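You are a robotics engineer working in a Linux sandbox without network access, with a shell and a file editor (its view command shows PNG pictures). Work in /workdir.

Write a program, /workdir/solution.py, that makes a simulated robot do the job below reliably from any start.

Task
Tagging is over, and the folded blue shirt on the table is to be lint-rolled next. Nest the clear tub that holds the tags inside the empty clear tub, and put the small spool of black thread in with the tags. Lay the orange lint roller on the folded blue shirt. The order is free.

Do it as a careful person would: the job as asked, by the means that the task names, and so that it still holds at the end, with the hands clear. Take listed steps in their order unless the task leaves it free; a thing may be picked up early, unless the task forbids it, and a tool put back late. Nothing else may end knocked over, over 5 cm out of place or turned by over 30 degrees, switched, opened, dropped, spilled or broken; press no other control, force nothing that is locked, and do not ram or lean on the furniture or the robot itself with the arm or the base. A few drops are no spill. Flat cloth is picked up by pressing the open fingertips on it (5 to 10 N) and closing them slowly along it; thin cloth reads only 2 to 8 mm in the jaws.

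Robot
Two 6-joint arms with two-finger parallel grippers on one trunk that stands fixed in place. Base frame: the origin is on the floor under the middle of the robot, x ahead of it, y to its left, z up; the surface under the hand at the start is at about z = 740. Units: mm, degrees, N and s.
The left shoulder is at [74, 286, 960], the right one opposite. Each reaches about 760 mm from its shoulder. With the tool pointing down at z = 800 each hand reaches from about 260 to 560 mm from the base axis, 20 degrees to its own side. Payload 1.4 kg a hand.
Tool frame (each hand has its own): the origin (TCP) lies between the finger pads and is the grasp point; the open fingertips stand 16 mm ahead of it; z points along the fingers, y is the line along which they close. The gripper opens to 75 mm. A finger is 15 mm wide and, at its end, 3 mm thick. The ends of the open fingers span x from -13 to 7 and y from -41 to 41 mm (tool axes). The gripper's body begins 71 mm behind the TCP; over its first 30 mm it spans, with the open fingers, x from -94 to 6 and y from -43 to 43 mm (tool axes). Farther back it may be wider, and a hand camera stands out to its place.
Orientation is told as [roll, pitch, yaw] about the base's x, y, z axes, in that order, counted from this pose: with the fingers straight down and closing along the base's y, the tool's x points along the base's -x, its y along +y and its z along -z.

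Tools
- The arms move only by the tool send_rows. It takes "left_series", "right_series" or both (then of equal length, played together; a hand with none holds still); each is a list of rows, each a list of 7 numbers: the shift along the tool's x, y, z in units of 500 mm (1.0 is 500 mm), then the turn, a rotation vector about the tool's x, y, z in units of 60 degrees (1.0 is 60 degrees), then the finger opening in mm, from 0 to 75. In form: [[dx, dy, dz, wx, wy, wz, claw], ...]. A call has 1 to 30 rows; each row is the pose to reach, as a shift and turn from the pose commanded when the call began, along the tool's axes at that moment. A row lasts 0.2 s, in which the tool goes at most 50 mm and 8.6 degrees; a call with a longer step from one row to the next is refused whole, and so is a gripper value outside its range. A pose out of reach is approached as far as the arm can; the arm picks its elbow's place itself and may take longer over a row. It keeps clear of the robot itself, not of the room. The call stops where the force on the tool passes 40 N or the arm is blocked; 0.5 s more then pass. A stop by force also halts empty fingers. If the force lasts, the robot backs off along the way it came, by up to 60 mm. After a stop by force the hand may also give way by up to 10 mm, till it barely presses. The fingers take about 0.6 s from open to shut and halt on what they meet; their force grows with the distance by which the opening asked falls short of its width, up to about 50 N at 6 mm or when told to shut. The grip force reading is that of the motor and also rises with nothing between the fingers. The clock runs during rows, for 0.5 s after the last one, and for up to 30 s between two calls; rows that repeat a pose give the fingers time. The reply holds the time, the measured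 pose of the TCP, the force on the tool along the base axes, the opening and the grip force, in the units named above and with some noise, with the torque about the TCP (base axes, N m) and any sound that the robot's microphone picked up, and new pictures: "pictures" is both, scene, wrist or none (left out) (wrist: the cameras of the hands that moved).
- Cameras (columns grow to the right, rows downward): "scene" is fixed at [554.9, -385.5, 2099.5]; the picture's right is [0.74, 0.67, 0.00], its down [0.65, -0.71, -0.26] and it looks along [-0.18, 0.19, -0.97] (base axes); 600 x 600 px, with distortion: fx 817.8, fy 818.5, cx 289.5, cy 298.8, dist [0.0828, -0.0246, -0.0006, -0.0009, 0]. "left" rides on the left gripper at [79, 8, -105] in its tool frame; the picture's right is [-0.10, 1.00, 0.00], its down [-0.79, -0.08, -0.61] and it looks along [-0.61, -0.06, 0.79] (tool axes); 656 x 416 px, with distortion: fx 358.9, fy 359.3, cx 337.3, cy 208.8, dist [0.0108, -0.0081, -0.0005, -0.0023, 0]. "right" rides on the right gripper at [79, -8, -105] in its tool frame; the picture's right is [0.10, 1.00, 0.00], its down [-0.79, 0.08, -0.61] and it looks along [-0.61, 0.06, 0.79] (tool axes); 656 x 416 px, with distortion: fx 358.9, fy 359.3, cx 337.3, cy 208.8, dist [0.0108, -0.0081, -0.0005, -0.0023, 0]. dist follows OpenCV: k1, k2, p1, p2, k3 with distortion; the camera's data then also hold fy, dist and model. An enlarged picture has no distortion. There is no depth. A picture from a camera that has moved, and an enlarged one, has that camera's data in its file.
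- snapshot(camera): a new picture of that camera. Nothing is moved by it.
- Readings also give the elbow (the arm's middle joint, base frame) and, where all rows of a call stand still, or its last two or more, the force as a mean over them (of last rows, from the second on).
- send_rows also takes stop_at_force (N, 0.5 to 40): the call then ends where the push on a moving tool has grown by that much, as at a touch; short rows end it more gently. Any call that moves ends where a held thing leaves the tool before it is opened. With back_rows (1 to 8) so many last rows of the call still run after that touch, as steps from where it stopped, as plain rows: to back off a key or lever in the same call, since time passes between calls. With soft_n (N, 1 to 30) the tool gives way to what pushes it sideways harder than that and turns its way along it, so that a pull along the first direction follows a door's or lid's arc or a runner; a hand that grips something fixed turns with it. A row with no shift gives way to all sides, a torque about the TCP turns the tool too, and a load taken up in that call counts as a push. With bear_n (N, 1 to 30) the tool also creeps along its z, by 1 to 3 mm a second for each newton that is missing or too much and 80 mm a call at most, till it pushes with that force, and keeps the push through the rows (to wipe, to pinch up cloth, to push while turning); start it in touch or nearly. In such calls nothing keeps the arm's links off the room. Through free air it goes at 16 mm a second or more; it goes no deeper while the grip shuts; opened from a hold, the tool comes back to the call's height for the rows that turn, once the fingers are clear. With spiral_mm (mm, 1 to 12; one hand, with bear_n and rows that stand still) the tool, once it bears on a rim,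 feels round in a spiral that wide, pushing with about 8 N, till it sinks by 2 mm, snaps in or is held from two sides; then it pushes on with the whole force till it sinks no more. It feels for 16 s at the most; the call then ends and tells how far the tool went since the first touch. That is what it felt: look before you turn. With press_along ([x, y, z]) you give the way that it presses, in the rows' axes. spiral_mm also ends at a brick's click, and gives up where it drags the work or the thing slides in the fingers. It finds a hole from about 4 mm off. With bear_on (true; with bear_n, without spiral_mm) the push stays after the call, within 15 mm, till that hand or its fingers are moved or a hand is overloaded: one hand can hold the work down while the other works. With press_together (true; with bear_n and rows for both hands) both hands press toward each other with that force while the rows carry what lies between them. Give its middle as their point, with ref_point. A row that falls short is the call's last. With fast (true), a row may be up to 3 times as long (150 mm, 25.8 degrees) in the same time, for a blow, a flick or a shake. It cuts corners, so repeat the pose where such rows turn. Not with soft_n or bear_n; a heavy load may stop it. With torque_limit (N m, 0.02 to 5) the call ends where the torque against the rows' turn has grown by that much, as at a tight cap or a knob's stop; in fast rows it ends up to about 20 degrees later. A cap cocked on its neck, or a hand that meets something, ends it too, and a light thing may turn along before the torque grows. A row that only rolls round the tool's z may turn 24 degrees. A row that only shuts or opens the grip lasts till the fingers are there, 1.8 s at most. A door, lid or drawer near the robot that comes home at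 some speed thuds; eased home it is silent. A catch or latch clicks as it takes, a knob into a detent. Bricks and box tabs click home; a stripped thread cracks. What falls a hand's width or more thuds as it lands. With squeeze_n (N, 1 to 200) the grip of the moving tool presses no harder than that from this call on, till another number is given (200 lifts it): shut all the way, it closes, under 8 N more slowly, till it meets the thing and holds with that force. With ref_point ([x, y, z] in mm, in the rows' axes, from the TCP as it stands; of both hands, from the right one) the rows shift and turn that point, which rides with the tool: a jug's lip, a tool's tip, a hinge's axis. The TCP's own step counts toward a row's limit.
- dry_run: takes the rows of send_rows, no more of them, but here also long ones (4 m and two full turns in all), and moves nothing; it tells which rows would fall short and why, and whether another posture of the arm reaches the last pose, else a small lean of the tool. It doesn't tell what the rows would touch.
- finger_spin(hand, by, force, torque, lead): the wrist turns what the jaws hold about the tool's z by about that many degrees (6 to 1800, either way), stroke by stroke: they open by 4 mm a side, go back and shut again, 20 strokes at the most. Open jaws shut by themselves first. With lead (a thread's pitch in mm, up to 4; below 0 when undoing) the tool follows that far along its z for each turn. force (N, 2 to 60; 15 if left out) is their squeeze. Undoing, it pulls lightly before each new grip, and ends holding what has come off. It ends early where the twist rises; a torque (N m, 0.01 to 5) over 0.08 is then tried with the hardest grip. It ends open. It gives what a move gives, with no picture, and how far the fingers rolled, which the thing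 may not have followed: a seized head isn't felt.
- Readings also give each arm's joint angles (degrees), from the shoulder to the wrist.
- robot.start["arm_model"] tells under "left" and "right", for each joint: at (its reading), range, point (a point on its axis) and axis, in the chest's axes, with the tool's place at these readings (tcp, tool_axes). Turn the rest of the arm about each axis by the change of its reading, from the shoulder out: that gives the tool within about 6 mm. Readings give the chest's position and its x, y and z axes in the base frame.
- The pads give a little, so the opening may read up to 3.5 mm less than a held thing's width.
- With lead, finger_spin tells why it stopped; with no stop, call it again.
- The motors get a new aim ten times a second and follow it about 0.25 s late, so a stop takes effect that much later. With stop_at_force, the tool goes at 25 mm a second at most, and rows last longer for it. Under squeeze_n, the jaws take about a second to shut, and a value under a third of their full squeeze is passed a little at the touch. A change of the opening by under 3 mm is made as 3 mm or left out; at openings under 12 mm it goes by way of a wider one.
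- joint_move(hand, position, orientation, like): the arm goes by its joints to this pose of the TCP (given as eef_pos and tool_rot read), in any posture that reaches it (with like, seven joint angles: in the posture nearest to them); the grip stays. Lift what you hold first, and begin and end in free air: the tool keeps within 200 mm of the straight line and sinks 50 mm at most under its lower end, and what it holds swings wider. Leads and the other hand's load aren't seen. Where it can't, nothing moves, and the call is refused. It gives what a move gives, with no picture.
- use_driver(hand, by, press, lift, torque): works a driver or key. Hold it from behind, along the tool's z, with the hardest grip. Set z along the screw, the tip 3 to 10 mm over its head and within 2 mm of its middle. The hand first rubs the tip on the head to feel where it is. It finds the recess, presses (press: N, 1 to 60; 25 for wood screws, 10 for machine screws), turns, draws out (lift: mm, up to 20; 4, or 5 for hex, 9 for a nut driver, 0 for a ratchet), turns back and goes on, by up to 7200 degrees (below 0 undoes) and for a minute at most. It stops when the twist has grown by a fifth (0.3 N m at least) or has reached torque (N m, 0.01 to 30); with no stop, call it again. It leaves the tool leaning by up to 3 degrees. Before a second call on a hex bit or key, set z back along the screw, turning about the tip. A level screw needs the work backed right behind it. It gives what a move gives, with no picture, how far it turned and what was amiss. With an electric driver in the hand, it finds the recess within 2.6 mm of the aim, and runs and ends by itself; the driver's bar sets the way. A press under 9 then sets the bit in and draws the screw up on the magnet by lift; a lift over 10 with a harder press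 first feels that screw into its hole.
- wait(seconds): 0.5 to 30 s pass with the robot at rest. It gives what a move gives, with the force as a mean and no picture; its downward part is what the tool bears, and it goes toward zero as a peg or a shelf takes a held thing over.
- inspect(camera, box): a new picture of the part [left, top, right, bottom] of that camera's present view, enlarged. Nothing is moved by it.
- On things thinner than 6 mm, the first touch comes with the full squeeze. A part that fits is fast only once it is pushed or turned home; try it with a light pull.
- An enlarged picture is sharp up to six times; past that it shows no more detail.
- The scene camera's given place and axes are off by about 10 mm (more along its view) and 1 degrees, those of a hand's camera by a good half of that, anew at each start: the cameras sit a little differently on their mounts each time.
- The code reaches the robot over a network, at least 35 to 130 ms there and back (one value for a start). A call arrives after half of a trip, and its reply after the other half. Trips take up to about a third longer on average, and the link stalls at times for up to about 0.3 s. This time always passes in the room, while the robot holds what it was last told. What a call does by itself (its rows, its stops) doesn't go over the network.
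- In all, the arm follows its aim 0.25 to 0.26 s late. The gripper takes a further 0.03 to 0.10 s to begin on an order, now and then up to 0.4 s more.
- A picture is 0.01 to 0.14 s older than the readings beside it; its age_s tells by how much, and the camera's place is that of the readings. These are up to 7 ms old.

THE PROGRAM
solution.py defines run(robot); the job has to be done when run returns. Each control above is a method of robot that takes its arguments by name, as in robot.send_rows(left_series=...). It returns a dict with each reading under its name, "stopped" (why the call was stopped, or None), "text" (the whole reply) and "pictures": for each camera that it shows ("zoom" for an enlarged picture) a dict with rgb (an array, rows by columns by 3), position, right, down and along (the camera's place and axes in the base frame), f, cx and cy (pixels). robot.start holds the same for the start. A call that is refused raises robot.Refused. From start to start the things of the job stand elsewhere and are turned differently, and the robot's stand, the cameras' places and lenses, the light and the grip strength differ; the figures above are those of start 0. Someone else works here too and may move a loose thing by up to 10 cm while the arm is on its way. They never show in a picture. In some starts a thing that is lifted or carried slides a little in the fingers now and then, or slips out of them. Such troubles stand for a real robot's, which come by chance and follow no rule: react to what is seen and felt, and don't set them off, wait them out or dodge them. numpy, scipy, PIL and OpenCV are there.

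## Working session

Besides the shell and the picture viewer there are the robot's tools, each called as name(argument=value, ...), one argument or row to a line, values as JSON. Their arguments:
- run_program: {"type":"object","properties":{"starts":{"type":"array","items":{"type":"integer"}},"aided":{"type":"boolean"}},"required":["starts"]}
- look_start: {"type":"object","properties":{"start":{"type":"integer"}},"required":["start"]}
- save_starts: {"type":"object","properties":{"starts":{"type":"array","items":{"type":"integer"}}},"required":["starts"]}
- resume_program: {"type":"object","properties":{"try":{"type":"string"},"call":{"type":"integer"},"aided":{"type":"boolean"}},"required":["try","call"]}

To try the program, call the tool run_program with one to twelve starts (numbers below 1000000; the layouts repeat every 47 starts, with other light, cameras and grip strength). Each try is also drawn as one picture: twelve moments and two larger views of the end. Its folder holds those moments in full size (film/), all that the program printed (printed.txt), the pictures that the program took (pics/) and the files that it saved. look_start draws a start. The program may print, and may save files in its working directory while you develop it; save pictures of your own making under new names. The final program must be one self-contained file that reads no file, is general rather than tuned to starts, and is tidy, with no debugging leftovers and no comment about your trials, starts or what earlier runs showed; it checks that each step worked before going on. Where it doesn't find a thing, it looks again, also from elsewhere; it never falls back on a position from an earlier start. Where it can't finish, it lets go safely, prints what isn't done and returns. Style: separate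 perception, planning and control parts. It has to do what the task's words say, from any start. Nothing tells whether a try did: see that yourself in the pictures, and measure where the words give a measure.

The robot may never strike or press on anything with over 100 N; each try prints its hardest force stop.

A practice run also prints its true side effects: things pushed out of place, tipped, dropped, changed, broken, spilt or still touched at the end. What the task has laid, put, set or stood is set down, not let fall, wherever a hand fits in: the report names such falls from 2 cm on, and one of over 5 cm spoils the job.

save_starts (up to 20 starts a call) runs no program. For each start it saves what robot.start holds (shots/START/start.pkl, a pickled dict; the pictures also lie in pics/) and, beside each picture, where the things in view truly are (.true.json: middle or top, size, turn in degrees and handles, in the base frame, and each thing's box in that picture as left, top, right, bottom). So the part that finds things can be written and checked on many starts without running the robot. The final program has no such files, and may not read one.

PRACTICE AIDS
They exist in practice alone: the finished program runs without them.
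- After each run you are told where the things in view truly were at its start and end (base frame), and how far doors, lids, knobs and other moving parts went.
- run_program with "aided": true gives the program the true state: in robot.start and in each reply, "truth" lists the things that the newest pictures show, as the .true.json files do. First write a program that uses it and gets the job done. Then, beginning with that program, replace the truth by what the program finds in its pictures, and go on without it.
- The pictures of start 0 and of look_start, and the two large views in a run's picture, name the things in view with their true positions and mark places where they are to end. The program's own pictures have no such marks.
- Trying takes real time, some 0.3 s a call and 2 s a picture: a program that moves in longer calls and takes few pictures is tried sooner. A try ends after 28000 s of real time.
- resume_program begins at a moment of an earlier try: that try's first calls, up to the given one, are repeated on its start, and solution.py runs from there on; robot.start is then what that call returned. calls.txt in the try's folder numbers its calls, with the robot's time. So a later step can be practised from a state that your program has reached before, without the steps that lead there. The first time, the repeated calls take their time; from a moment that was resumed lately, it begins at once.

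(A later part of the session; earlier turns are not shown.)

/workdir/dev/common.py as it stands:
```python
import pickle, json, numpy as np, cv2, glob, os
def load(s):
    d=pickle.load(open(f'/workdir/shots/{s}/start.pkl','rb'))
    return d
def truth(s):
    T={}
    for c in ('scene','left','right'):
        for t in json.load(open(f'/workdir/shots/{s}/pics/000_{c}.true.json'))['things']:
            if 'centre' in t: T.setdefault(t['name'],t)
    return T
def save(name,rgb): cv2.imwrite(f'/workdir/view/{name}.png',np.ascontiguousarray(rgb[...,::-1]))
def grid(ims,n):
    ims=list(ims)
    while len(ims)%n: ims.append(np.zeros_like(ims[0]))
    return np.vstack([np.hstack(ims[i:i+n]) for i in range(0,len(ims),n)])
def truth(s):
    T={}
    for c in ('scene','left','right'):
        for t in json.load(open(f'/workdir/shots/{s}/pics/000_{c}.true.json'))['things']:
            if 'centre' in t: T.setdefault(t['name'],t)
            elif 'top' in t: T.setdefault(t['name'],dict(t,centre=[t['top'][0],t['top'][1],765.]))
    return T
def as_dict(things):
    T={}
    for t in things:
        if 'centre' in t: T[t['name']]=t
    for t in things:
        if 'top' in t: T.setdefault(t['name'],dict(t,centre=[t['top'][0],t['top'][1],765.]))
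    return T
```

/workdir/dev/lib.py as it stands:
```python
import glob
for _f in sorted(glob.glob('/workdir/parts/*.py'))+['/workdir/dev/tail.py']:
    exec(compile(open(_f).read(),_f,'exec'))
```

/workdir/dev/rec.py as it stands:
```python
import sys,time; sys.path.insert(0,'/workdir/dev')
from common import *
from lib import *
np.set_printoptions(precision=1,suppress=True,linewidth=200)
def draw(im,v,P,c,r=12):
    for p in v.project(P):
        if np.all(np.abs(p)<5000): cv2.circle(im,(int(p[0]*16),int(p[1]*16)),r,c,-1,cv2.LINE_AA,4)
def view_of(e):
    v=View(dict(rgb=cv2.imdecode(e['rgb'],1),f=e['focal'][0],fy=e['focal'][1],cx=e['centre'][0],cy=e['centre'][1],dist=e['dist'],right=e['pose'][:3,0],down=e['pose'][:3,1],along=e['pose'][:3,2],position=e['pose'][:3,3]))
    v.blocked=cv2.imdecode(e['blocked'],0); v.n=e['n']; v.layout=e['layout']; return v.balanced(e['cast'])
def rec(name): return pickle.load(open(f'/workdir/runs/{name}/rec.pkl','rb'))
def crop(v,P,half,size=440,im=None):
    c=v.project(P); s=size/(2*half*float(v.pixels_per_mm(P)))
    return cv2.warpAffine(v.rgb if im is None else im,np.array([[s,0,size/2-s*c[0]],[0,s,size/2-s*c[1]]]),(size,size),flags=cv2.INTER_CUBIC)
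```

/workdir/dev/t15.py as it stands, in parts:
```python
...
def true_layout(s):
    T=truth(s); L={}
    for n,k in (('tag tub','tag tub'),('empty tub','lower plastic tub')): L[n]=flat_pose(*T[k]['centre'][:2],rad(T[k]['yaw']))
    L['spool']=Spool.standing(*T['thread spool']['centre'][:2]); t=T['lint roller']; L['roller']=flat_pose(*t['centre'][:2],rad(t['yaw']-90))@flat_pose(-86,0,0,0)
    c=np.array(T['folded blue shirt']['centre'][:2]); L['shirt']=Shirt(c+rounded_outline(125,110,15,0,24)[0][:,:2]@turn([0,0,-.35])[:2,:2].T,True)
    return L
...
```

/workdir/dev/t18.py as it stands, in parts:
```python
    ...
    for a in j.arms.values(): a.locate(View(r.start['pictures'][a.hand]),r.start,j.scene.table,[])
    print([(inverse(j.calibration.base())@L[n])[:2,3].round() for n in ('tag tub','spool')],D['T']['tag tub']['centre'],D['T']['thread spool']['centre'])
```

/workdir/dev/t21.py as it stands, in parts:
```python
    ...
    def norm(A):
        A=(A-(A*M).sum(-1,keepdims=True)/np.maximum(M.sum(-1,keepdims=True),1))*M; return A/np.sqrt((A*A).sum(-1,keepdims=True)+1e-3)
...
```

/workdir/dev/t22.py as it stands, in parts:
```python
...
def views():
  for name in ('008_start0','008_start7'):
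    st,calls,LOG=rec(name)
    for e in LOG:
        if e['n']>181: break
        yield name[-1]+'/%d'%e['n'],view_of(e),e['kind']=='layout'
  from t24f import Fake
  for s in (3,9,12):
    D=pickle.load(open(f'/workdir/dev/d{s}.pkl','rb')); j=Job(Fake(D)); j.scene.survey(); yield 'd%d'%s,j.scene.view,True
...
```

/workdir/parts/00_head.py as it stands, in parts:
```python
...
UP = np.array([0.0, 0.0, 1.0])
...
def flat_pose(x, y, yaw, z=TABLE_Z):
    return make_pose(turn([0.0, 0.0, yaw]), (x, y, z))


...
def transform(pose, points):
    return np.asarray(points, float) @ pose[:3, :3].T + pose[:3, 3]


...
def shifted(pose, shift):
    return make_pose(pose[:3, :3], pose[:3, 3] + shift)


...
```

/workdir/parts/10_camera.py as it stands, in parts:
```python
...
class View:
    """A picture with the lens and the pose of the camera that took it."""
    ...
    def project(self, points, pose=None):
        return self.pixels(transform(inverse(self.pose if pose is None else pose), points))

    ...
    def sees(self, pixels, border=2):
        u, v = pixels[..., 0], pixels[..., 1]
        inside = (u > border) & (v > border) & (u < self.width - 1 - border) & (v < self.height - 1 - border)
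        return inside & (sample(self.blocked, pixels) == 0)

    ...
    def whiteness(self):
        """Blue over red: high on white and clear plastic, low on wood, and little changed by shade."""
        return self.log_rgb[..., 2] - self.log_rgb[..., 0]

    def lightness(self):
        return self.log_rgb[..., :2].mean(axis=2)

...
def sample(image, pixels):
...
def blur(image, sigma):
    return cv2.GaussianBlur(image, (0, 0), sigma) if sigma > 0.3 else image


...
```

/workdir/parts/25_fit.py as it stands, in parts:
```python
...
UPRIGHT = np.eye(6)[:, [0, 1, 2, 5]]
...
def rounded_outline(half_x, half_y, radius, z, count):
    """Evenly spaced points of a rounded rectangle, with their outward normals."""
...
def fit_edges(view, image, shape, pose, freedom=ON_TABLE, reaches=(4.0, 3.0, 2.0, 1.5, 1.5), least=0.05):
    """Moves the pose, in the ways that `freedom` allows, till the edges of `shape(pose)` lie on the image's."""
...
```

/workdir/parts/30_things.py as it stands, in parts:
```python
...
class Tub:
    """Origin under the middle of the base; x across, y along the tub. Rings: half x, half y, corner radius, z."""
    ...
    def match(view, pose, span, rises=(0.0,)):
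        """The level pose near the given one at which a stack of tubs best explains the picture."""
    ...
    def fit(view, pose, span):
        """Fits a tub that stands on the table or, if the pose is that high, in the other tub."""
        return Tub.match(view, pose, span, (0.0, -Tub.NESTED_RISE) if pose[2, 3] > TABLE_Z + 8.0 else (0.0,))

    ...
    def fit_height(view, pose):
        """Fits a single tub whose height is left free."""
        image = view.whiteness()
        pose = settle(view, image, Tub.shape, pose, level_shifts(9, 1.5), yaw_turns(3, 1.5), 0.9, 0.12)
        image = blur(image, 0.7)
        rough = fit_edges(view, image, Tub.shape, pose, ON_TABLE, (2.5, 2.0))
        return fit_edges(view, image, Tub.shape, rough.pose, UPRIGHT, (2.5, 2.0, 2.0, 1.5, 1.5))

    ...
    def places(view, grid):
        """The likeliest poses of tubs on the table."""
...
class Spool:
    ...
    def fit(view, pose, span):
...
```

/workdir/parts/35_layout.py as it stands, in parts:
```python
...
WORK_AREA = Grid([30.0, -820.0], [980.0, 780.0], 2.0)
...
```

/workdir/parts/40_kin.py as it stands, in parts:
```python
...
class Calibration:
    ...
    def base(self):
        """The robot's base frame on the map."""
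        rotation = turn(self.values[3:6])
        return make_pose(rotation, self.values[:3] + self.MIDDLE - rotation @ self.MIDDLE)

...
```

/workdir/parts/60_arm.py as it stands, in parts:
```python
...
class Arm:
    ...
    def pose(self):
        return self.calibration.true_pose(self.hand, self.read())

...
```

View /workdir/view/a.png

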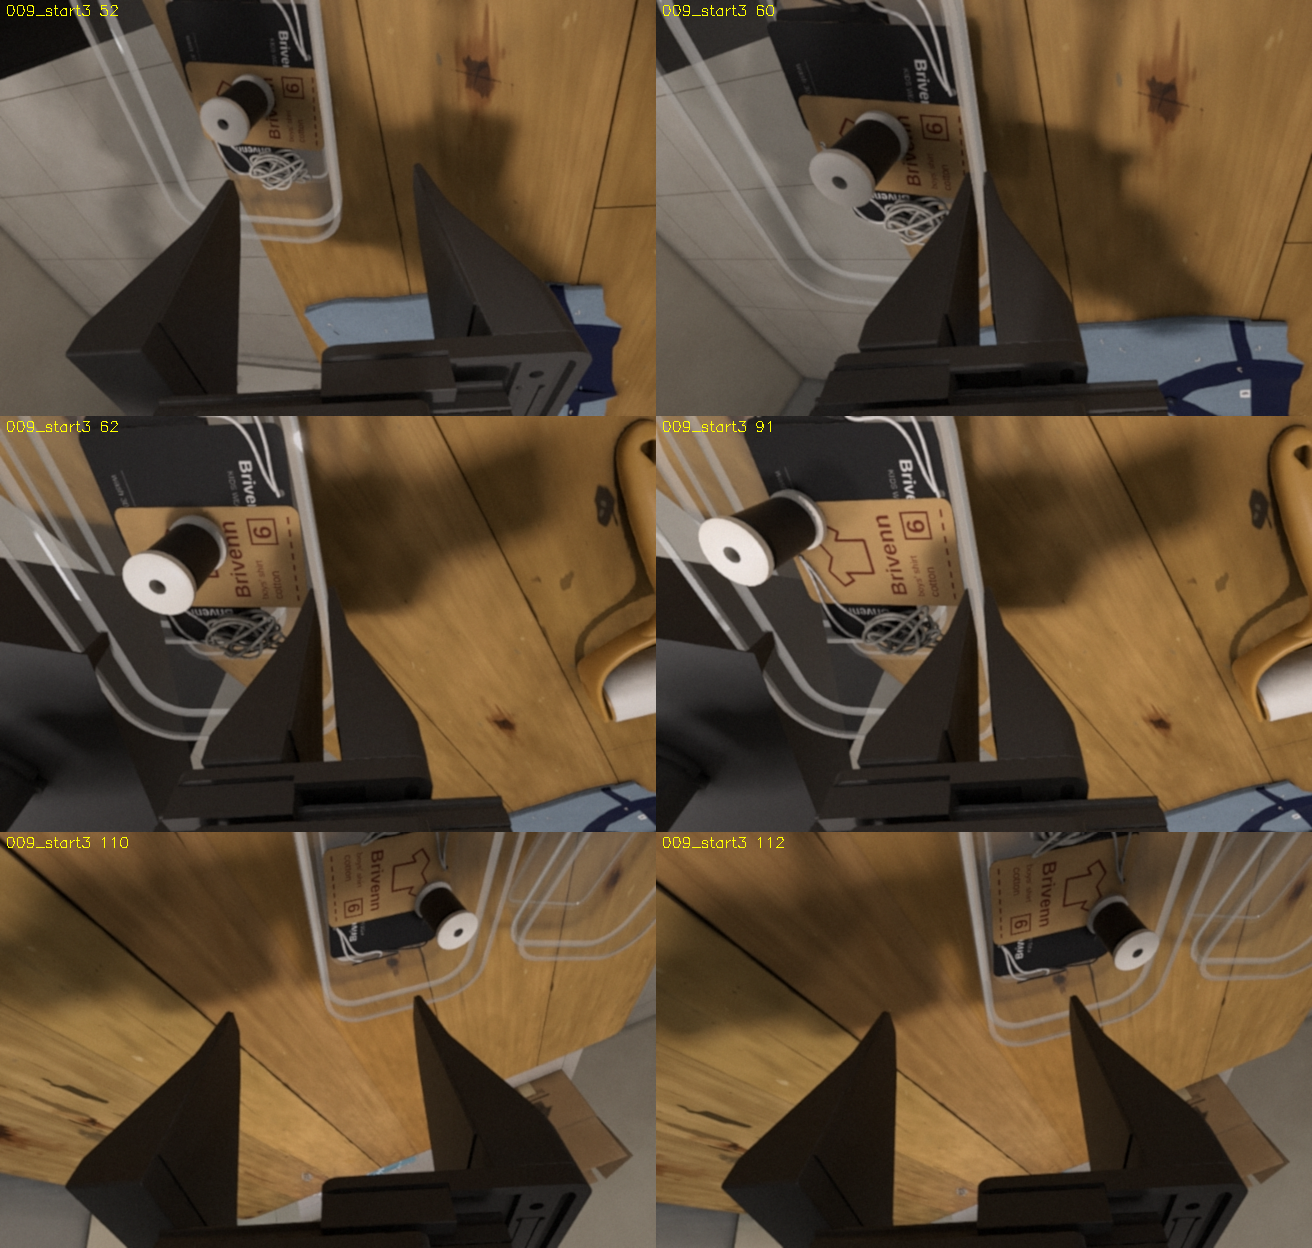

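View /workdir/runs/009_start3/film.png

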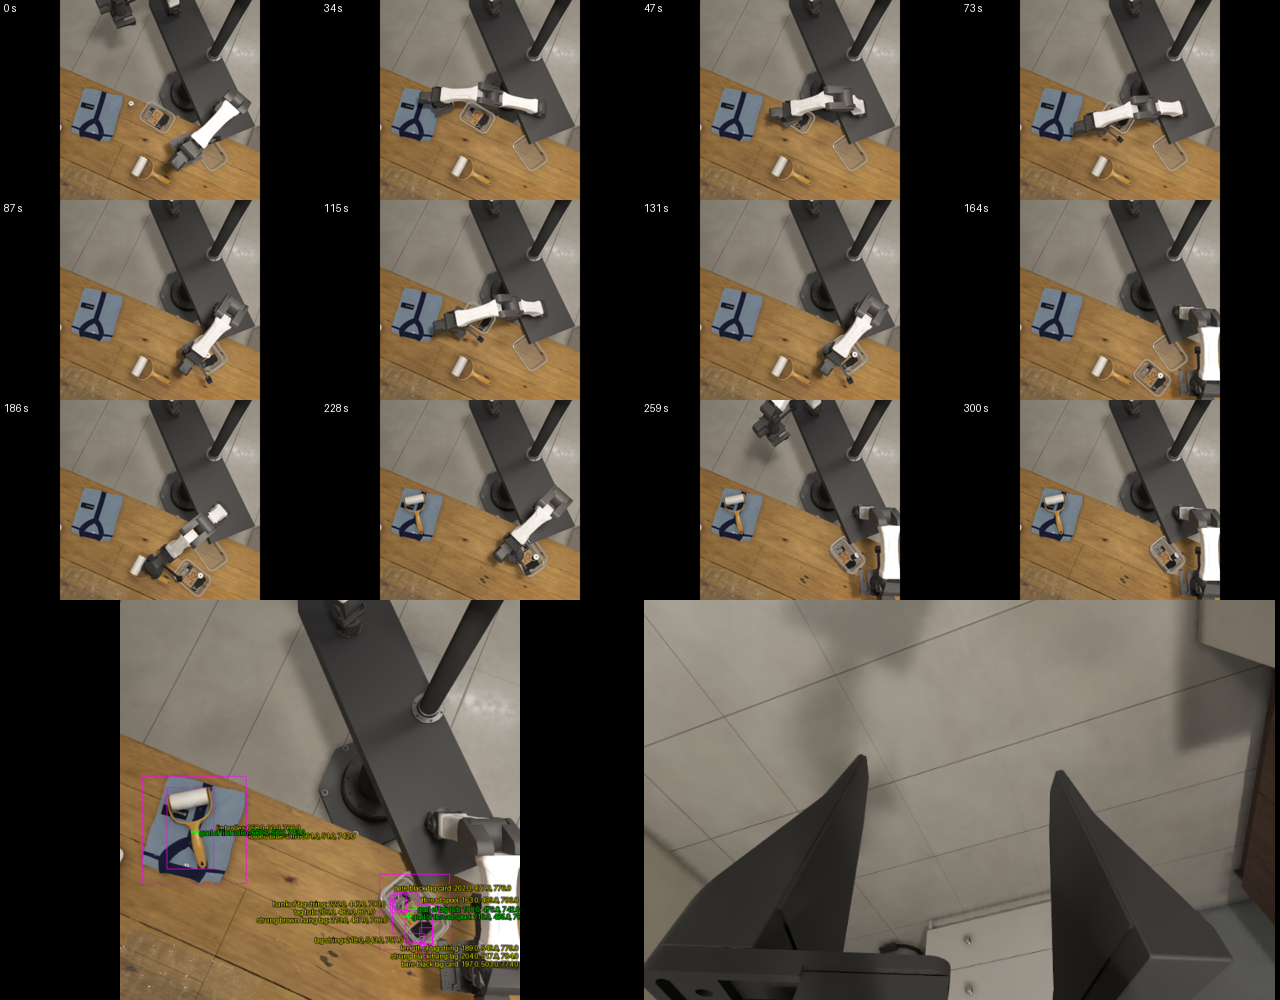

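```bash
cd /workdir && cat > dev/t26.py <<'E'
from rec import *
ims=[]
for s in (1,2,3,31):
    d=load(s); v=View(d['pictures']['scene']); im=cv2.resize(v.rgb,None,fx=1.2,fy=1.2)
    ims.append(im); print(s,v.pose[:3,3])
save('a',grid(ims,2))
d=load(3); print(d['arm_model']['left']['point'][:3], d['arm_model']['left']['range']); print([k for k in d])
E
cd dev; python3 t26.py
```

```text
1 [ 572.1 -153.  1788.4]
2 [ 570.4  255.6 1745.1]
3 [ 450.5  402.  2214.7]
31 [ 560.7  161.5 1747.8]
[[60.0, 300.0, -40.9], [78.2, 308.2, 0.0], [78.2, 308.2, 0.0]] [[-148.0, 173.0], [-88.0, 118.0], [0.0, 0.0], [2.0, 175.0], [-88.0, 88.0], [2.0, 178.0], [-118.0, 118.0]]
['stopped', 'text', 'time', 'left_eef_pos', 'left_tool_rot', 'left_ft_force', 'left_ft_torque', 'left_finger_gap', 'left_grip_force', 'left_joint angles', 'left_elbow', 'right_eef_pos', 'right_tool_rot', 'right_ft_force', 'right_ft_torque', 'right_finger_gap', 'right_grip_force', 'right_joint angles', 'right_elbow', 'chest position', 'chest axes', 'pictures', 'arm_model']
```

View /workdir/view/a.png

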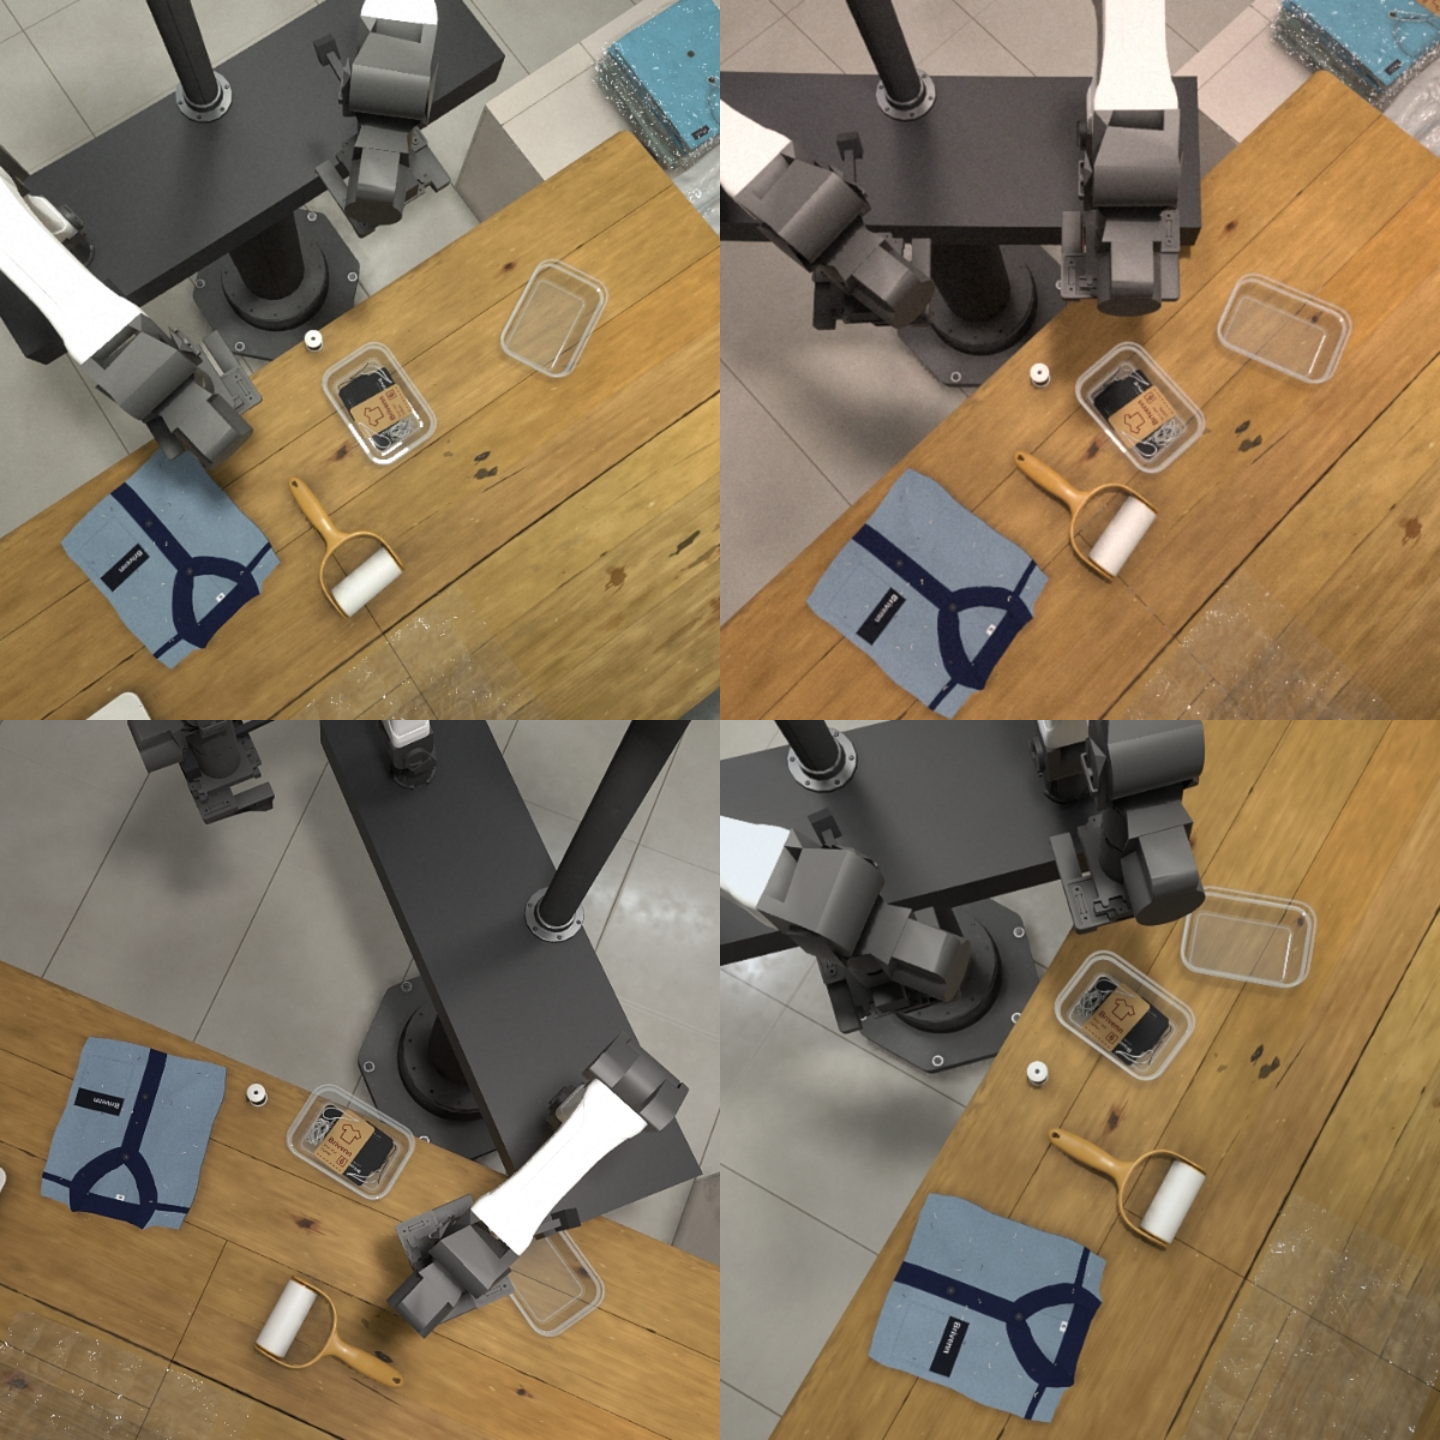

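```bash
cd /workdir && cat > dev/t27.py <<'E'
from rec import *
V=[]
for name,s in (('009_start1',1),('009_start2',2),('009_start3',3),('009_start4',4),('008_start0',0),('008_start7',7)):
    st,calls,LOG=rec(name); e=[e for e in LOG if e['kind']=='layout'][0]; v=view_of(e); L=e['layout']; T=truth(s)
    a=np.array([L[n][:2,3] for n in ('tag tub','empty tub','spool') if n in L]); b=np.array([T[m]['centre'][:2] for n,m in (('tag tub','tag tub'),('empty tub','lower plastic tub'),('spool','thread spool')) if n in L])
    A,B=a-a.mean(0),b-b.mean(0); yaw=np.arctan2(np.sum(A[:,0]*B[:,1]-A[:,1]*B[:,0]),np.sum(A*B)); M=flat_pose(0,0,yaw,0); M[:2,3]=b.mean(0)-M[:2,:2]@a.mean(0)
    v.pose=M@v.pose; print(name,M[:2,3],np.degrees(yaw).round(2),(a@M[:2,:2].T+M[:2,3]-b).round(1).ravel())
    l=blur(v.lightness(),2.5); v.g=np.minimum(np.hypot(*np.gradient(l)),.05); V.append(v)
def edges(p):
    x0,x1,h,zt,zb=p; t=np.linspace(0,1,60)[:,None]
    c=lambda a,b: np.array(a)+t*(np.array(b)-np.array(a))
    return np.vstack([c([x1,-h,zt],[x1,h,zt]),c([x1,-h,zb],[x1,h,zb]),c([x0,-h,zt],[x0,h,zt]),c([x0,h,zt],[x1,h,zt]),c([x0,-h,zt],[x1,-h,zt])])
def score(p):
    s=0
    for v in V:
        px=v.project(edges(p)); s+=(sample(v.g,px)*v.sees(px)).sum()
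    return -s
from scipy.optimize import differential_evolution
r=differential_evolution(score,[(-200,-80),(110,190),(370,470),(800,900),(740,830)],seed=0,maxiter=120,popsize=25); print(r.x,r.fun)
ims=[]
for v in V[:4]:
    im=v.rgb.copy(); draw(im,v,edges(r.x),(255,0,0),40); ims.append(cv2.resize(im,(650,650),interpolation=cv2.INTER_AREA))
save('a',grid(ims,2))
E
cd dev; python3 t27.py
```

```text
009_start1 [0.6 9.4] -0.46 [ 0.3 -0.1  0.2  0.5 -0.5 -0.4]
009_start2 [  7.3 -14.3] 0.55 [ 0.5  1.3 -0.5 -1.3]
009_start3 [ 7.  -1.3] 1.17 [ 0.5 -0.  -0.6  0.6  0.1 -0.6]
009_start4 [ -1.1 -12.2] -0.38 [ 0.1 -0.2  0.2  0.6 -0.3 -0.4]
008_start0 [-12.  41.] -0.78 [ 0.1  1.  -0.  -0.3 -0.1 -0.7]
008_start7 [-7.2 -3.1] -0.1 [ 0.2  0.1  0.1  0.6 -0.2 -0.6]
[-80.3 162.  433.  857.8 793.7] -56.523773193359375
```

View /workdir/view/a.png

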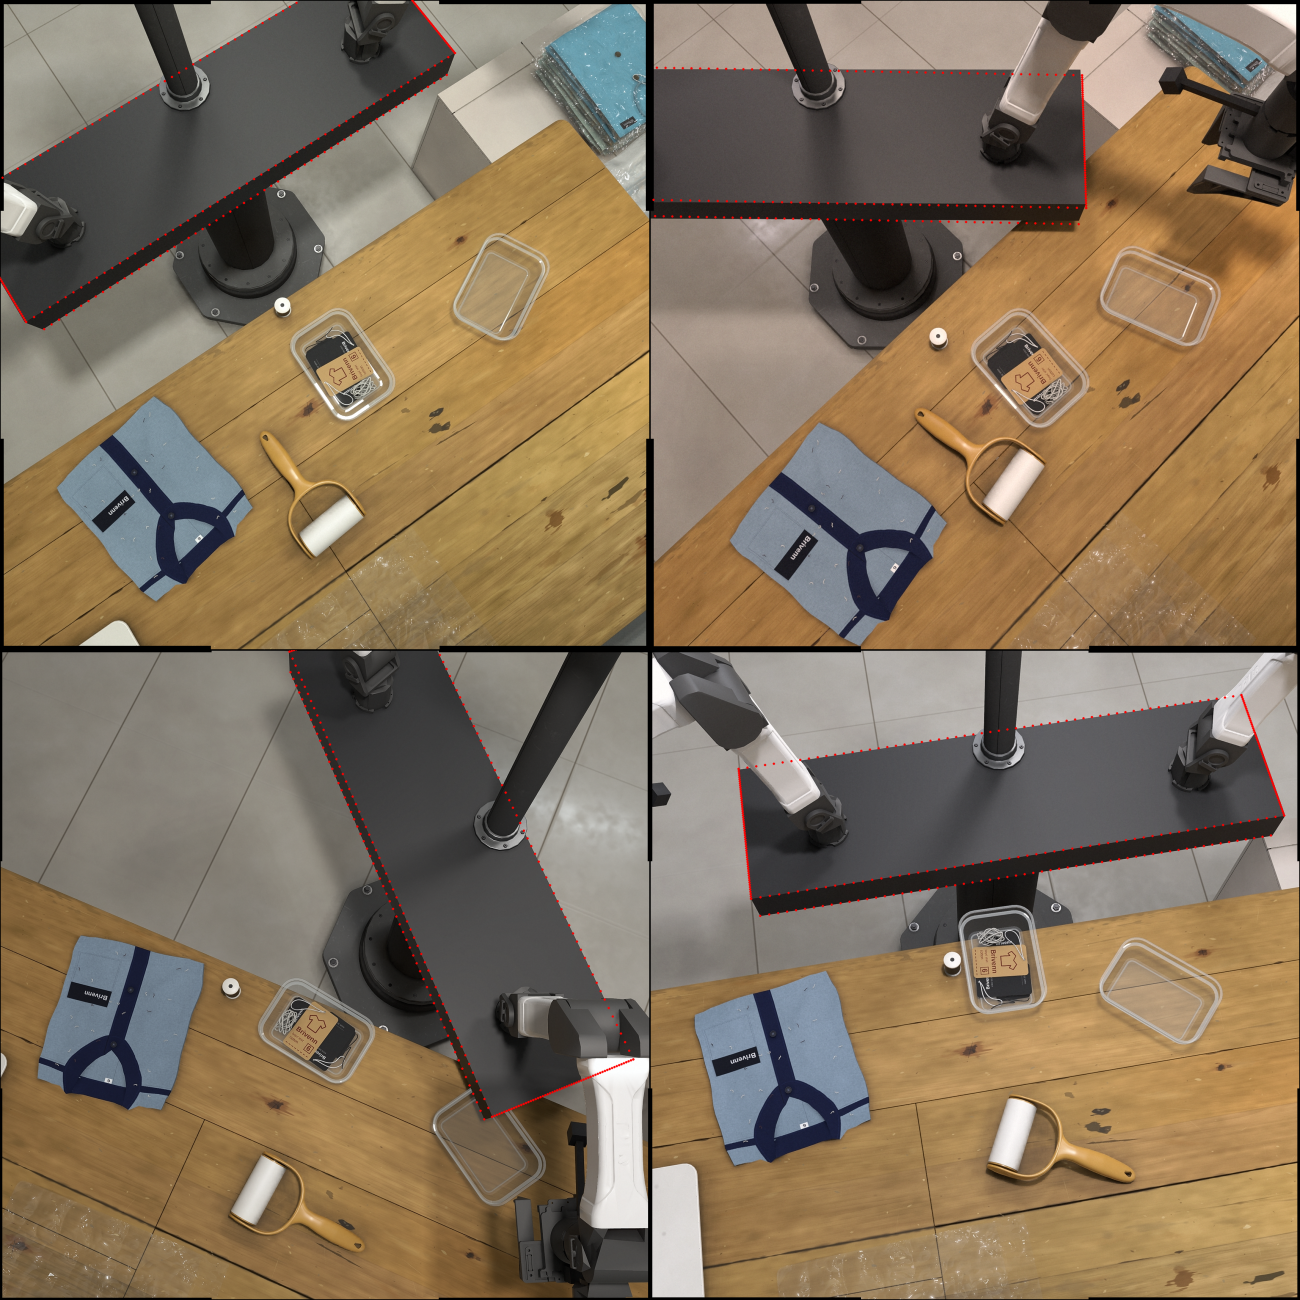

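```bash
cd /workdir
grep -vE "  move|refused|gap " runs/009_start2/log.txt | cut -c1-230 | awk 'NR<=60' ; grep -E "confirm|plan|layout|down" runs/009_start2/log.txt | cut -c1-200 | tail -50
```

```text
@11 tubs (((tag tub) [403.5 359.5] 0.80 1.00) ((empty tub tag tub) [405.0 358.5] 0.78 1.00))
@11 spool (([353.3 211.5 761.3] True 0.97) ([456.7 376.0 762.0] False 0.50) ([449.2 393.1 769.3] True 0.43))
@11 roller ([585.8 334.5] 0.94 0.28)
@20 tubs (((tag tub) [403.0 359.0] 0.80 1.00) ((empty tub tag tub) [405.0 358.5] 0.78 1.00))
@20 spool (([353.3 211.5 761.3] True 0.97) ([449.8 412.0 762.0] False 0.47) ([457.3 375.2 762.0] False 0.46))
@20 roller ([585.8 334.5] 0.95 0.29)
@20 look left 0.80 [-9.1 11.4 8.8] 1.71 1
@20 look right 0.79 [-3.3 -4.3 4.2] 2.96 1
@22 look right 0.00 [0.0 0.0 0.0] 0.00 1
@22 tubs ()
@24 look right 0.42 [-9.8 71.9 -58.8] 18.2 2
@24 tubs ()
@26 look right 0.33 [0.0 0.0 0.0] 0.00 2
@26 tubs ()
@29 look right None [0.0 0.0 0.0] 0.00 3
@29 tubs ()
@33 look left 0.65 [-3.6 -8.7 -4.5] 0.43 2
@33 tubs (((tag tub) [403.5 361.3] 0.80 0.67))
@35 look left 0.69 [12.1 -15.3 1.8] 0.29 3
@35 tubs (((tag tub) [405.8 359.6] 0.96 0.42) ((empty tub tag tub) [396.8 352.6] 0.89 0.38))
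@37 look left 0.64 [-9.8 1.9 -0.3] 1.73 4
@37 tubs ()
@39 look left 0.72 [5.1 -7.3 1.8] 0.16 5
@39 tubs (((empty tub) [592.1 12.8] 0.87 0.25))
@41 look left 0.75 [-1.0 6.3 -5.2] 2.21 5
@41 tubs (((tag tub) [403.5 358.6] 0.79 0.58))
@43 look left 0.86 [6.8 4.8 -1.3] 0.54 5
@43 tubs (((tag tub) [405.7 359.7] 0.89 0.42) ((empty tub) [283.2 579.2] 0.97 0.27))
@44 layout {tag tub: [418.8 319.5 742.7], spool: [356.9 175.3 765.6], roller: [596.9 283.0 745.9], shirt: ([661.1 62.1] True)} (False False False)
@44 plan spool left False 0.00 28.0 tilt 0.00 [350.3 211.5 767.3] [405.7 359.7 769.3] (838.0 839.0 839.0)
@47 look left 0.76 [-3.2 -2.3 0.5] 0.58 5
@47 confirm spool [0.6 0.3 0.0] 0.42 0.93 1.00
@49 look left 0.64 [-1.0 -0.7 -0.6] 0.18 5
@49 confirm spool [-0.1 0.1 0.0] 0.71 0.93 1.00
@57 look left 0.80 [-0.3 -0.2 -1.2] 0.24 5
@58 lookout [-30.0 30.0 0.0]
@61 look left 0.93 [0.8 0.3 -1.6] 0.94 5
@61 confirm tag tub [1.6 2.6 0.0] 0.50 0.76 0.73
@61 tubs (((tag tub) [402.7 359.2] 0.76 0.73))
@64 down [-2.4 0.3 -1.5] 24.8 (-0.90 1.30 4.3)
@77 tubs (((tag tub) [403.5 359.5] 0.80 1.00) ((empty tub tag tub) [405.0 358.5] 0.78 1.00))
@77 spool (([347.1 212.1 761.3] True 0.96) ([456.9 376.6 762.0] False 0.50) ([449.2 393.1 769.3] True 0.43))
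@77 roller ([585.8 334.5] 0.94 0.29)
@86 tubs (((tag tub) [403.5 359.5] 0.80 1.00) ((empty tub tag tub) [405.0 358.5] 0.78 1.00))
@86 spool (([347.1 212.1 761.3] True 0.95) ([458.7 374.5 762.0] False 0.46) ([457.5 399.3 762.0] False 0.43))
@86 roller ([585.8 334.5] 0.94 0.29)
@88 look right 0.42 [-8.7 185.1 -11.3] 31.4 4
@88 tubs ()
@91 look right 0.12 [0.0 0.0 0.0] 0.00 5
@91 tubs ()
@95 look right 0.00 [0.0 0.0 0.0] 0.00 5
@95 tubs ()
@98 look left 0.73 [-5.8 -4.3 2.2] 0.29 5
@98 tubs (((tag tub) [403.3 358.3] 0.82 0.67) ((empty tub) [282.3 574.8] 0.72 0.19))
@100 look left 0.70 [27.5 7.6 7.8] 0.10 5
@100 tubs (((tag tub) [405.6 359.7] 0.94 0.44))
@102 look left 0.77 [-14.1 -6.0 -6.4] 1.32 5
@102 tubs (((tag tub) [403.4 358.3] 0.87 0.23) ((empty tub tag tub) [391.9 358.8] 0.73 0.25))
@104 look left 0.56 [21.9 -11.9 2.9] 0.56 5
@104 tubs ()
@44 layout {tag tub: [418.8 319.5 742.7], spool: [356.9 175.3 765.6], roller: [596.9 283.0 745.9], shirt: ([661.1 62.1] True)} (False False False)
@44 plan spool left False 0.00 28.0 tilt 0.00 [350.3 211.5 767.3] [405.7 359.7 769.3] (838.0 839.0 839.0)
@47 confirm spool [0.6 0.3 0.0] 0.42 0.93 1.00
@49 confirm spool [-0.1 0.1 0.0] 0.71 0.93 1.00
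@61 confirm tag tub [1.6 2.6 0.0] 0.50 0.76 0.73
@64 down [-2.4 0.3 -1.5] 24.8 (-0.90 1.30 4.3)
@107 layout {tag tub: [427.2 260.5 746.6], spool: [342.5 125.8 765.3], roller: [599.8 203.0 750.1], shirt: ([661.2 62.2] True), empty tub: [342.2 497.6 746.1]} (False False False)
@107 plan spool left False 0.00 28.0 tilt 0.00 [344.1 212.1 767.3] [405.6 359.7 769.3] (838.0 839.0 839.0)
@110 confirm spool [0.5 0.4 0.0] 0.48 0.95 1.00
@112 confirm spool [0.1 -0.2 0.0] 0.63 0.89 1.00
@122 confirm tag tub [1.2 2.9 0.0] 1.00 0.74 0.73
@125 down [-0.1 0.2 -1.7] 26.8 (0.20 0.50 2.90)
@169 layout {tag tub: [418.5 267.3 743.2], spool: [424.8 266.8 772.7], roller: [592.5 210.8 747.0], shirt: ([661.1 62.1] True)} (True False False)
@169 plan roller left False 2.56 26.0 tilt 41.4 [534.1 257.7 768.2] [731.0 101.2 744.0] (835.0 801.0 801.0 801.0 801.0)
@172 confirm roller [-1.7 1.2 0.0] 0.07 0.64 1.00
@174 confirm roller [-0.3 0.0 0.0] 2.46 0.63 0.97
@184 down [3.1 -3.4 7.0] 25.5 (6.7 -1.20 1.00)
@226 layout {tag tub: [414.9 270.7 743.0], spool: [421.1 270.0 772.4], roller: [724.5 -50.8 748.1], shirt: ([649.6 58.9] True)} (True False False)
@226 plan roller left False 4.2 26.0 tilt 47.3 [679.9 61.8 774.4] [719.5 88.0 744.0] (806.0 808.0)
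@229 confirm roller [-4.3 -0.0 0.0] 0.00 0.52 1.00
@268 layout {tag tub: [410.7 274.1 741.6], spool: [417.5 273.8 771.0], roller: [719.7 -48.2 745.7], shirt: ([649.6 58.9] True), empty tub: [333.7 514.9 740.4]} (True False False)
@268 plan tag tub left False 0.04 5.5 tilt 13.0 [367.5 407.8 796.8] [282.6 579.6 756.0] (866.0 868.0 868.0 868.0 868.0)
@271 confirm tag tub [1.3 -3.1 0.0] 0.50 0.82 0.60
@273 confirm tag tub [-0.3 -0.4 0.0] 0.50 0.84 0.58
@285 confirm empty tub [1.9 4.2 0.0] 0.50 0.59 0.75
@289 down [-0.2 -0.9 0.4] 4.5 (-1.80 -0.80 3.9)
@331 layout {tag tub: [409.8 273.3 739.2], spool: [416.6 273.1 768.6], roller: [717.7 -47.1 742.0], shirt: ([649.6 58.9] True), empty tub: [332.8 516.3 738.4]} (True False False)
@331 plan tag tub left False 0.03 5.5 tilt 13.0 [367.2 404.5 796.8] [282.7 579.3 756.0] (866.0 868.0 868.0 868.0 868.0)
@334 confirm tag tub [0.1 -2.8 0.0] 0.00 0.83 0.62
@336 confirm tag tub [-0.4 0.3 0.0] 0.50 0.82 0.58
@348 confirm empty tub [1.4 4.0 0.0] 1.00 0.65 0.71
@351 down [1.1 -1.4 1.4] 5.2 (0.20 -0.20 3.1)
@391 layout {roller: [716.5 -46.1 739.6], shirt: ([649.6 58.9] True), empty tub: [325.9 515.7 737.4], tag tub: [325.8 515.7 753.4], spool: [332.2 524.1 782.7]} (True True False)
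@391 plan roller left False 3.9 26.0 tilt 48.9 [679.5 61.7 775.2] [719.5 88.0 744.0] (807.0 809.0)
@394 confirm roller [-7.7 3.0 0.0] 4.3 0.62 0.81
@396 confirm roller [-16.3 -7.1 0.0] 6.5 0.32 0.91
@435 layout {roller: [715.0 -45.3 739.0], shirt: ([649.6 59.0] True), empty tub: [325.1 517.1 737.1], tag tub: [325.0 517.1 753.1], spool: [331.5 525.4 782.4]} (True True False)
@435 plan roller left False 3.9 26.0 tilt 48.9 [679.5 61.7 775.2] [719.5 88.1 744.0] (807.0 809.0)
@438 confirm roller [-7.9 3.3 0.0] 4.2 0.59 0.82
@440 confirm roller [-22.9 -8.9 0.0] 6.6 0.31 0.90
@453 down [2.3 1.2 1.0] 25.3 (-1.50 -0.20 0.60)
@493 layout {roller: [667.1 -37.0 738.8], shirt: ([663.1 64.4] True), empty tub: [324.0 518.9 737.5], tag tub: [324.0 518.9 753.5], spool: [330.4 527.5 782.8]} (True True True)
```

```bash
cd /workdir && cat > dev/t28.py <<'E'
from rec import *
st,calls,LOG=rec('009_start2'); e=[e for e in LOG if e['kind']=='layout'][0]; v=view_of(e); print(e['cast'],v.pose[:3,3],st['pictures']['scene']['position'])
ims=[]
for p in Tub.places(v,WORK_AREA)[:3]:
    f=Tub.fit(v,p,20); g=Tub.fit_height(v,p); print(p[:2,3],f.share,f.in_view,f.pose[:3,3],g.pose[:3,3],g.share)
    w=np.clip((v.whiteness()+1)*220,0,255).astype(np.uint8); im=np.dstack([w]*3)
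    for ring in (Tub.FLANGE_OUT,Tub.LEDGE_IN): draw(im,v,transform(f.pose,rounded_outline(*ring,70)[0]),(255,0,0),8)
    ims.append(crop(v,f.pose[:3,3]+40*UP,125,600,im))
save('a',grid(ims[:2],2))
E
cd dev; python3 t28.py
```

```text
[ 0.  -0.1 -0.1] [ 570.4  255.6 1743.2] [ 570.4  255.6 1745.1]
[280. 576.] 0.6843329964687559 0.7708333333333334 [281. 579. 740.] [281.8 577.8 742.9] 0.6056338028169014
[404. 360.] 0.7965032466974072 1.0 [403. 359. 740.] [405.9 357.9 753.3] 0.8838028169014085
[ 90. 370.] 0.4299954814180107 0.20833333333333334 [ 70.  370.5 740. ] [ 91.5 368.4 746.3] 0.11619718309859155
```

View /workdir/view/a.png

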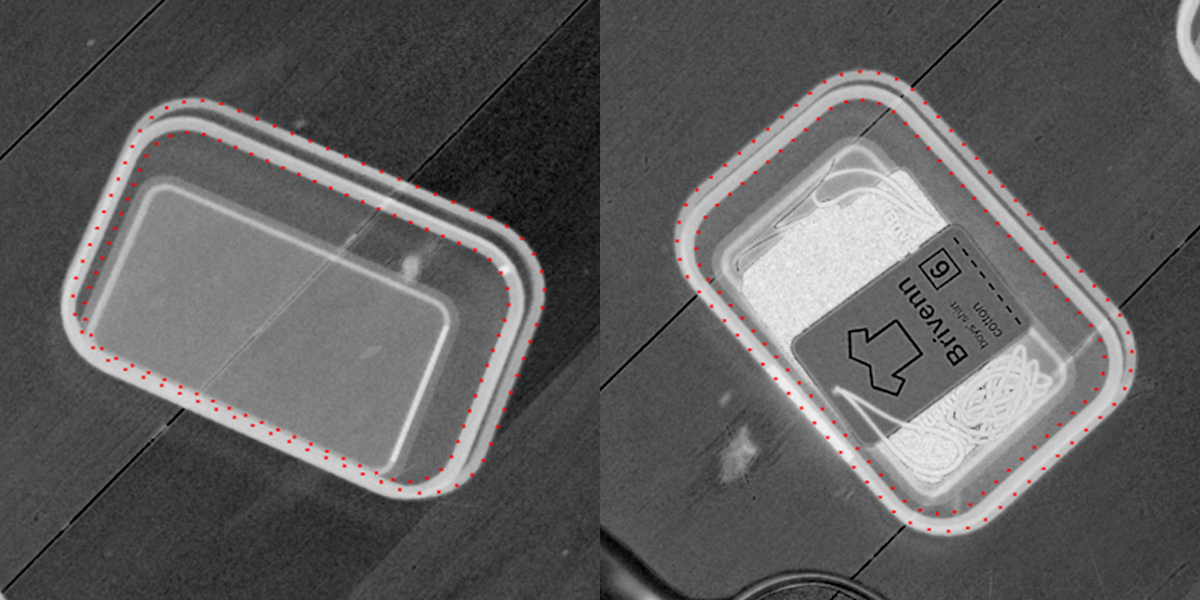

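```bash
cd /workdir && cat > dev/t29.py <<'E'
from rec import *
for name in ('009_start1','009_start2','009_start3','009_start4','008_start0','008_start7'):
    st,calls,LOG=rec(name); e=[e for e in LOG if e['kind']=='layout'][0]; v=view_of(e); T=truth(int(name[9:])); L=[]
    t=time.time()
    for p in Tub.places(v,WORK_AREA)[:3]:
        p=Tub.fit(v,p,12).pose; rim=p[:3,3]+44*UP; ray=(v.pose[:3,3]-rim)/(v.pose[2,3]-rim[2])
        zs=np.arange(-48,49,6.); F=[Tub.match(v,shifted(p,ray*z),2.5) for z in zs]; sc=np.array([f.share for f in F]); k=np.argmax(sc)
        g=fit_edges(v,blur(v.whiteness(),.7),Tub.shape,F[k].pose,UPRIGHT,(2.,1.5,1.5))
        print(name,p[:2,3],'best',zs[k],'%.2f'%sc[k],'v %.2f'%F[k].in_view,'edges %.1f %.2f'%(g.pose[2,3]-740,g.share), np.round(sc[max(k-2,0):k+3]*100)); L.append(p[:2,3])
    d=np.linalg.norm(np.subtract(T['tag tub']['centre'][:2],T['lower plastic tub']['centre'][:2]))
    print('   true dz %.1f'%((1-d/np.linalg.norm(L[0]-L[1]))*(v.pose[2,3]-785)),time.time()-t)
E
cat > dev/t30.py <<'E'
from rec import *
ims=[]
for name,n in (('009_start1',54),('009_start3',62)):
    st,calls,LOG=rec(name); v=view_of([e for e in LOG if e['n']==n and e['kind']=='look'][0])
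    ims.append(np.dstack([np.clip((v.whiteness()+1)*220,0,255).astype(np.uint8)]*3))
save('a',cv2.resize(grid(ims,2),None,fx=1.1,fy=1.1))
E
cd dev; python3 t29.py; grep -E "held|lookout|confirm empty|down|plan tag" ../runs/009_start4/log.txt ../runs/009_start2/log.txt | cut -c1-150
```

```text
009_start1 [542.5 264.5] best 0.0 0.94 v 1.00 edges 0.5 0.84 [83. 91. 94. 91. 85.]
009_start1 [500.  -45.5] best 0.0 0.93 v 1.00 edges -0.5 0.76 [84. 91. 93. 90. 84.]
009_start1 [520.  307.5] best 0.0 0.38 v 0.83 edges 0.8 0.27 [36. 36. 38. 36. 32.]
   true dz 2.0 3.9539105892181396
009_start2 [281. 579.] best 18.0 0.96 v 0.77 edges 19.1 0.75 [83. 92. 96. 93. 83.]
009_start2 [403. 359.] best 12.0 0.95 v 1.00 edges 13.3 0.88 [80. 90. 95. 94. 88.]
009_start2 [ 84. 370.] best 48.0 0.56 v 0.23 edges 52.5 0.11 [56. 53. 56.]
   true dz 27.0 3.8919193744659424
009_start3 [173.  469.5] best 0.0 0.93 v 0.81 edges 0.2 0.76 [89. 92. 93. 91. 88.]
009_start3 [357.5 191. ] best 0.0 0.94 v 0.65 edges -0.3 0.58 [90. 93. 94. 93. 91.]
009_start3 [ 82.5 516. ] best 6.0 0.08 v 0.06 edges 2.4 0.10 [7. 8. 8. 8. 8.]
   true dz 5.2 3.7378487586975098
009_start4 [397.  195.5] best 6.0 0.95 v 0.77 edges -0.0 0.77 [94. 95. 95. 91. 85.]
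009_start4 [302.5 -43. ] best 0.0 0.95 v 0.52 edges -1.7 0.54 [91. 94. 95. 93. 89.]
009_start4 [ 634.5 -608.5] best -36.0 0.76 v 0.40 edges -36.5 0.21 [76. 76. 76. 76. 76.]
   true dz 4.2 3.948737382888794
008_start0 [426.5 158.5] best -6.0 0.91 v 0.77 edges -3.4 0.71 [86. 90. 91. 89. 89.]
008_start0 [ 382.5 -116.5] best 0.0 0.94 v 1.00 edges 0.7 0.87 [88. 93. 94. 92. 87.]
008_start0 [ 336.  -115.5] best 0.0 0.49 v 0.58 edges -0.5 0.36 [48. 49. 49. 48. 47.]
   true dz -3.2 3.9683432579040527
008_start7 [419.   91.5] best 0.0 0.97 v 1.00 edges 1.6 0.86 [89. 94. 97. 96. 92.]
008_start7 [ 433.5 -122. ] best 0.0 0.96 v 1.00 edges -1.6 0.81 [91. 94. 96. 94. 91.]
008_start7 [ 678.5 -720.5] best -42.0 0.80 v 0.48 edges -41.4 0.18 [80. 80. 79. 76.]
   true dz 3.5 4.0567262172698975
../runs/009_start4/log.txt:@23 lookout [0.0 30.0 0.0]
../runs/009_start4/log.txt:@30 down [-2.2 -1.4 -3.9] 24.8 (-0.40 0.80 3.3)
../runs/009_start4/log.txt:@43 plan tag tub left False 0.19 5.5 tilt 13.0 [309.4 12.5 796.8] [397.0 195.5 756.0] (866.0 868.0 868.0 868.0 868.0)
../runs/009_start4/log.txt:@55 held [1.7 -2.3 -4.2] [-1.6 -0.2 -0.4] 0.88 0.43
../runs/009_start4/log.txt:@56 lookout [60.0 -120.0 0.0]
../runs/009_start4/log.txt:@59 held [-1.0 1.8 6.3] [3.4 -0.5 -0.6] 0.86 0.42
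../runs/009_start4/log.txt:@59 confirm empty tub [0.3 -0.4 0.0] 0.00 0.96 0.56
../runs/009_start4/log.txt:@62 down [1.0 0.3 -0.8] 4.5 (-1.60 0.00 4.1)
../runs/009_start4/log.txt:@90 down [-2.1 0.5 -2.2] 5.7 (-1.30 0.90 3.2)
../runs/009_start2/log.txt:@58 lookout [-30.0 30.0 0.0]
../runs/009_start2/log.txt:@64 down [-2.4 0.3 -1.5] 24.8 (-0.90 1.30 4.3)
../runs/009_start2/log.txt:@119 lookout [-30.0 30.0 0.0]
../runs/009_start2/log.txt:@125 down [-0.1 0.2 -1.7] 26.8 (0.20 0.50 2.90)
../runs/009_start2/log.txt:@184 down [3.1 -3.4 7.0] 25.5 (6.7 -1.20 1.00)
../runs/009_start2/log.txt:@268 plan tag tub left False 0.04 5.5 tilt 13.0 [367.5 407.8 796.8] [282.6 579.6 756.0] (866.0 868.0 868.0 868.0 868.0)
../runs/009_start2/log.txt:@281 held [-2.8 -0.9 -0.8] [-4.9 -1.1 -0.7] 0.87 0.37
../runs/009_start2/log.txt:@282 lookout [90.0 -120.0 0.0]
../runs/009_start2/log.txt:@285 held [-0.3 -0.1 0.0] [-0.1 0.1 0.1] 0.87 0.37
../runs/009_start2/log.txt:@285 confirm empty tub [1.9 4.2 0.0] 0.50 0.59 0.75
../runs/009_start2/log.txt:@289 down [-0.2 -0.9 0.4] 4.5 (-1.80 -0.80 3.9)
../runs/009_start2/log.txt:@331 plan tag tub left False 0.03 5.5 tilt 13.0 [367.2 404.5 796.8] [282.7 579.3 756.0] (866.0 868.0 868.0 868.0 868.0)
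../runs/009_start2/log.txt:@344 held [4.3 -0.8 -1.6] [-2.6 -1.0 -0.7] 0.91 0.39
../runs/009_start2/log.txt:@345 lookout [90.0 -120.0 0.0]
../runs/009_start2/log.txt:@348 held [-1.0 -0.1 0.3] [0.1 0.2 0.2] 0.92 0.38
../runs/009_start2/log.txt:@348 confirm empty tub [1.4 4.0 0.0] 1.00 0.65 0.71
../runs/009_start2/log.txt:@351 down [1.1 -1.4 1.4] 5.2 (0.20 -0.20 3.1)
../runs/009_start2/log.txt:@453 down [2.3 1.2 1.0] 25.3 (-1.50 -0.20 0.60)
```

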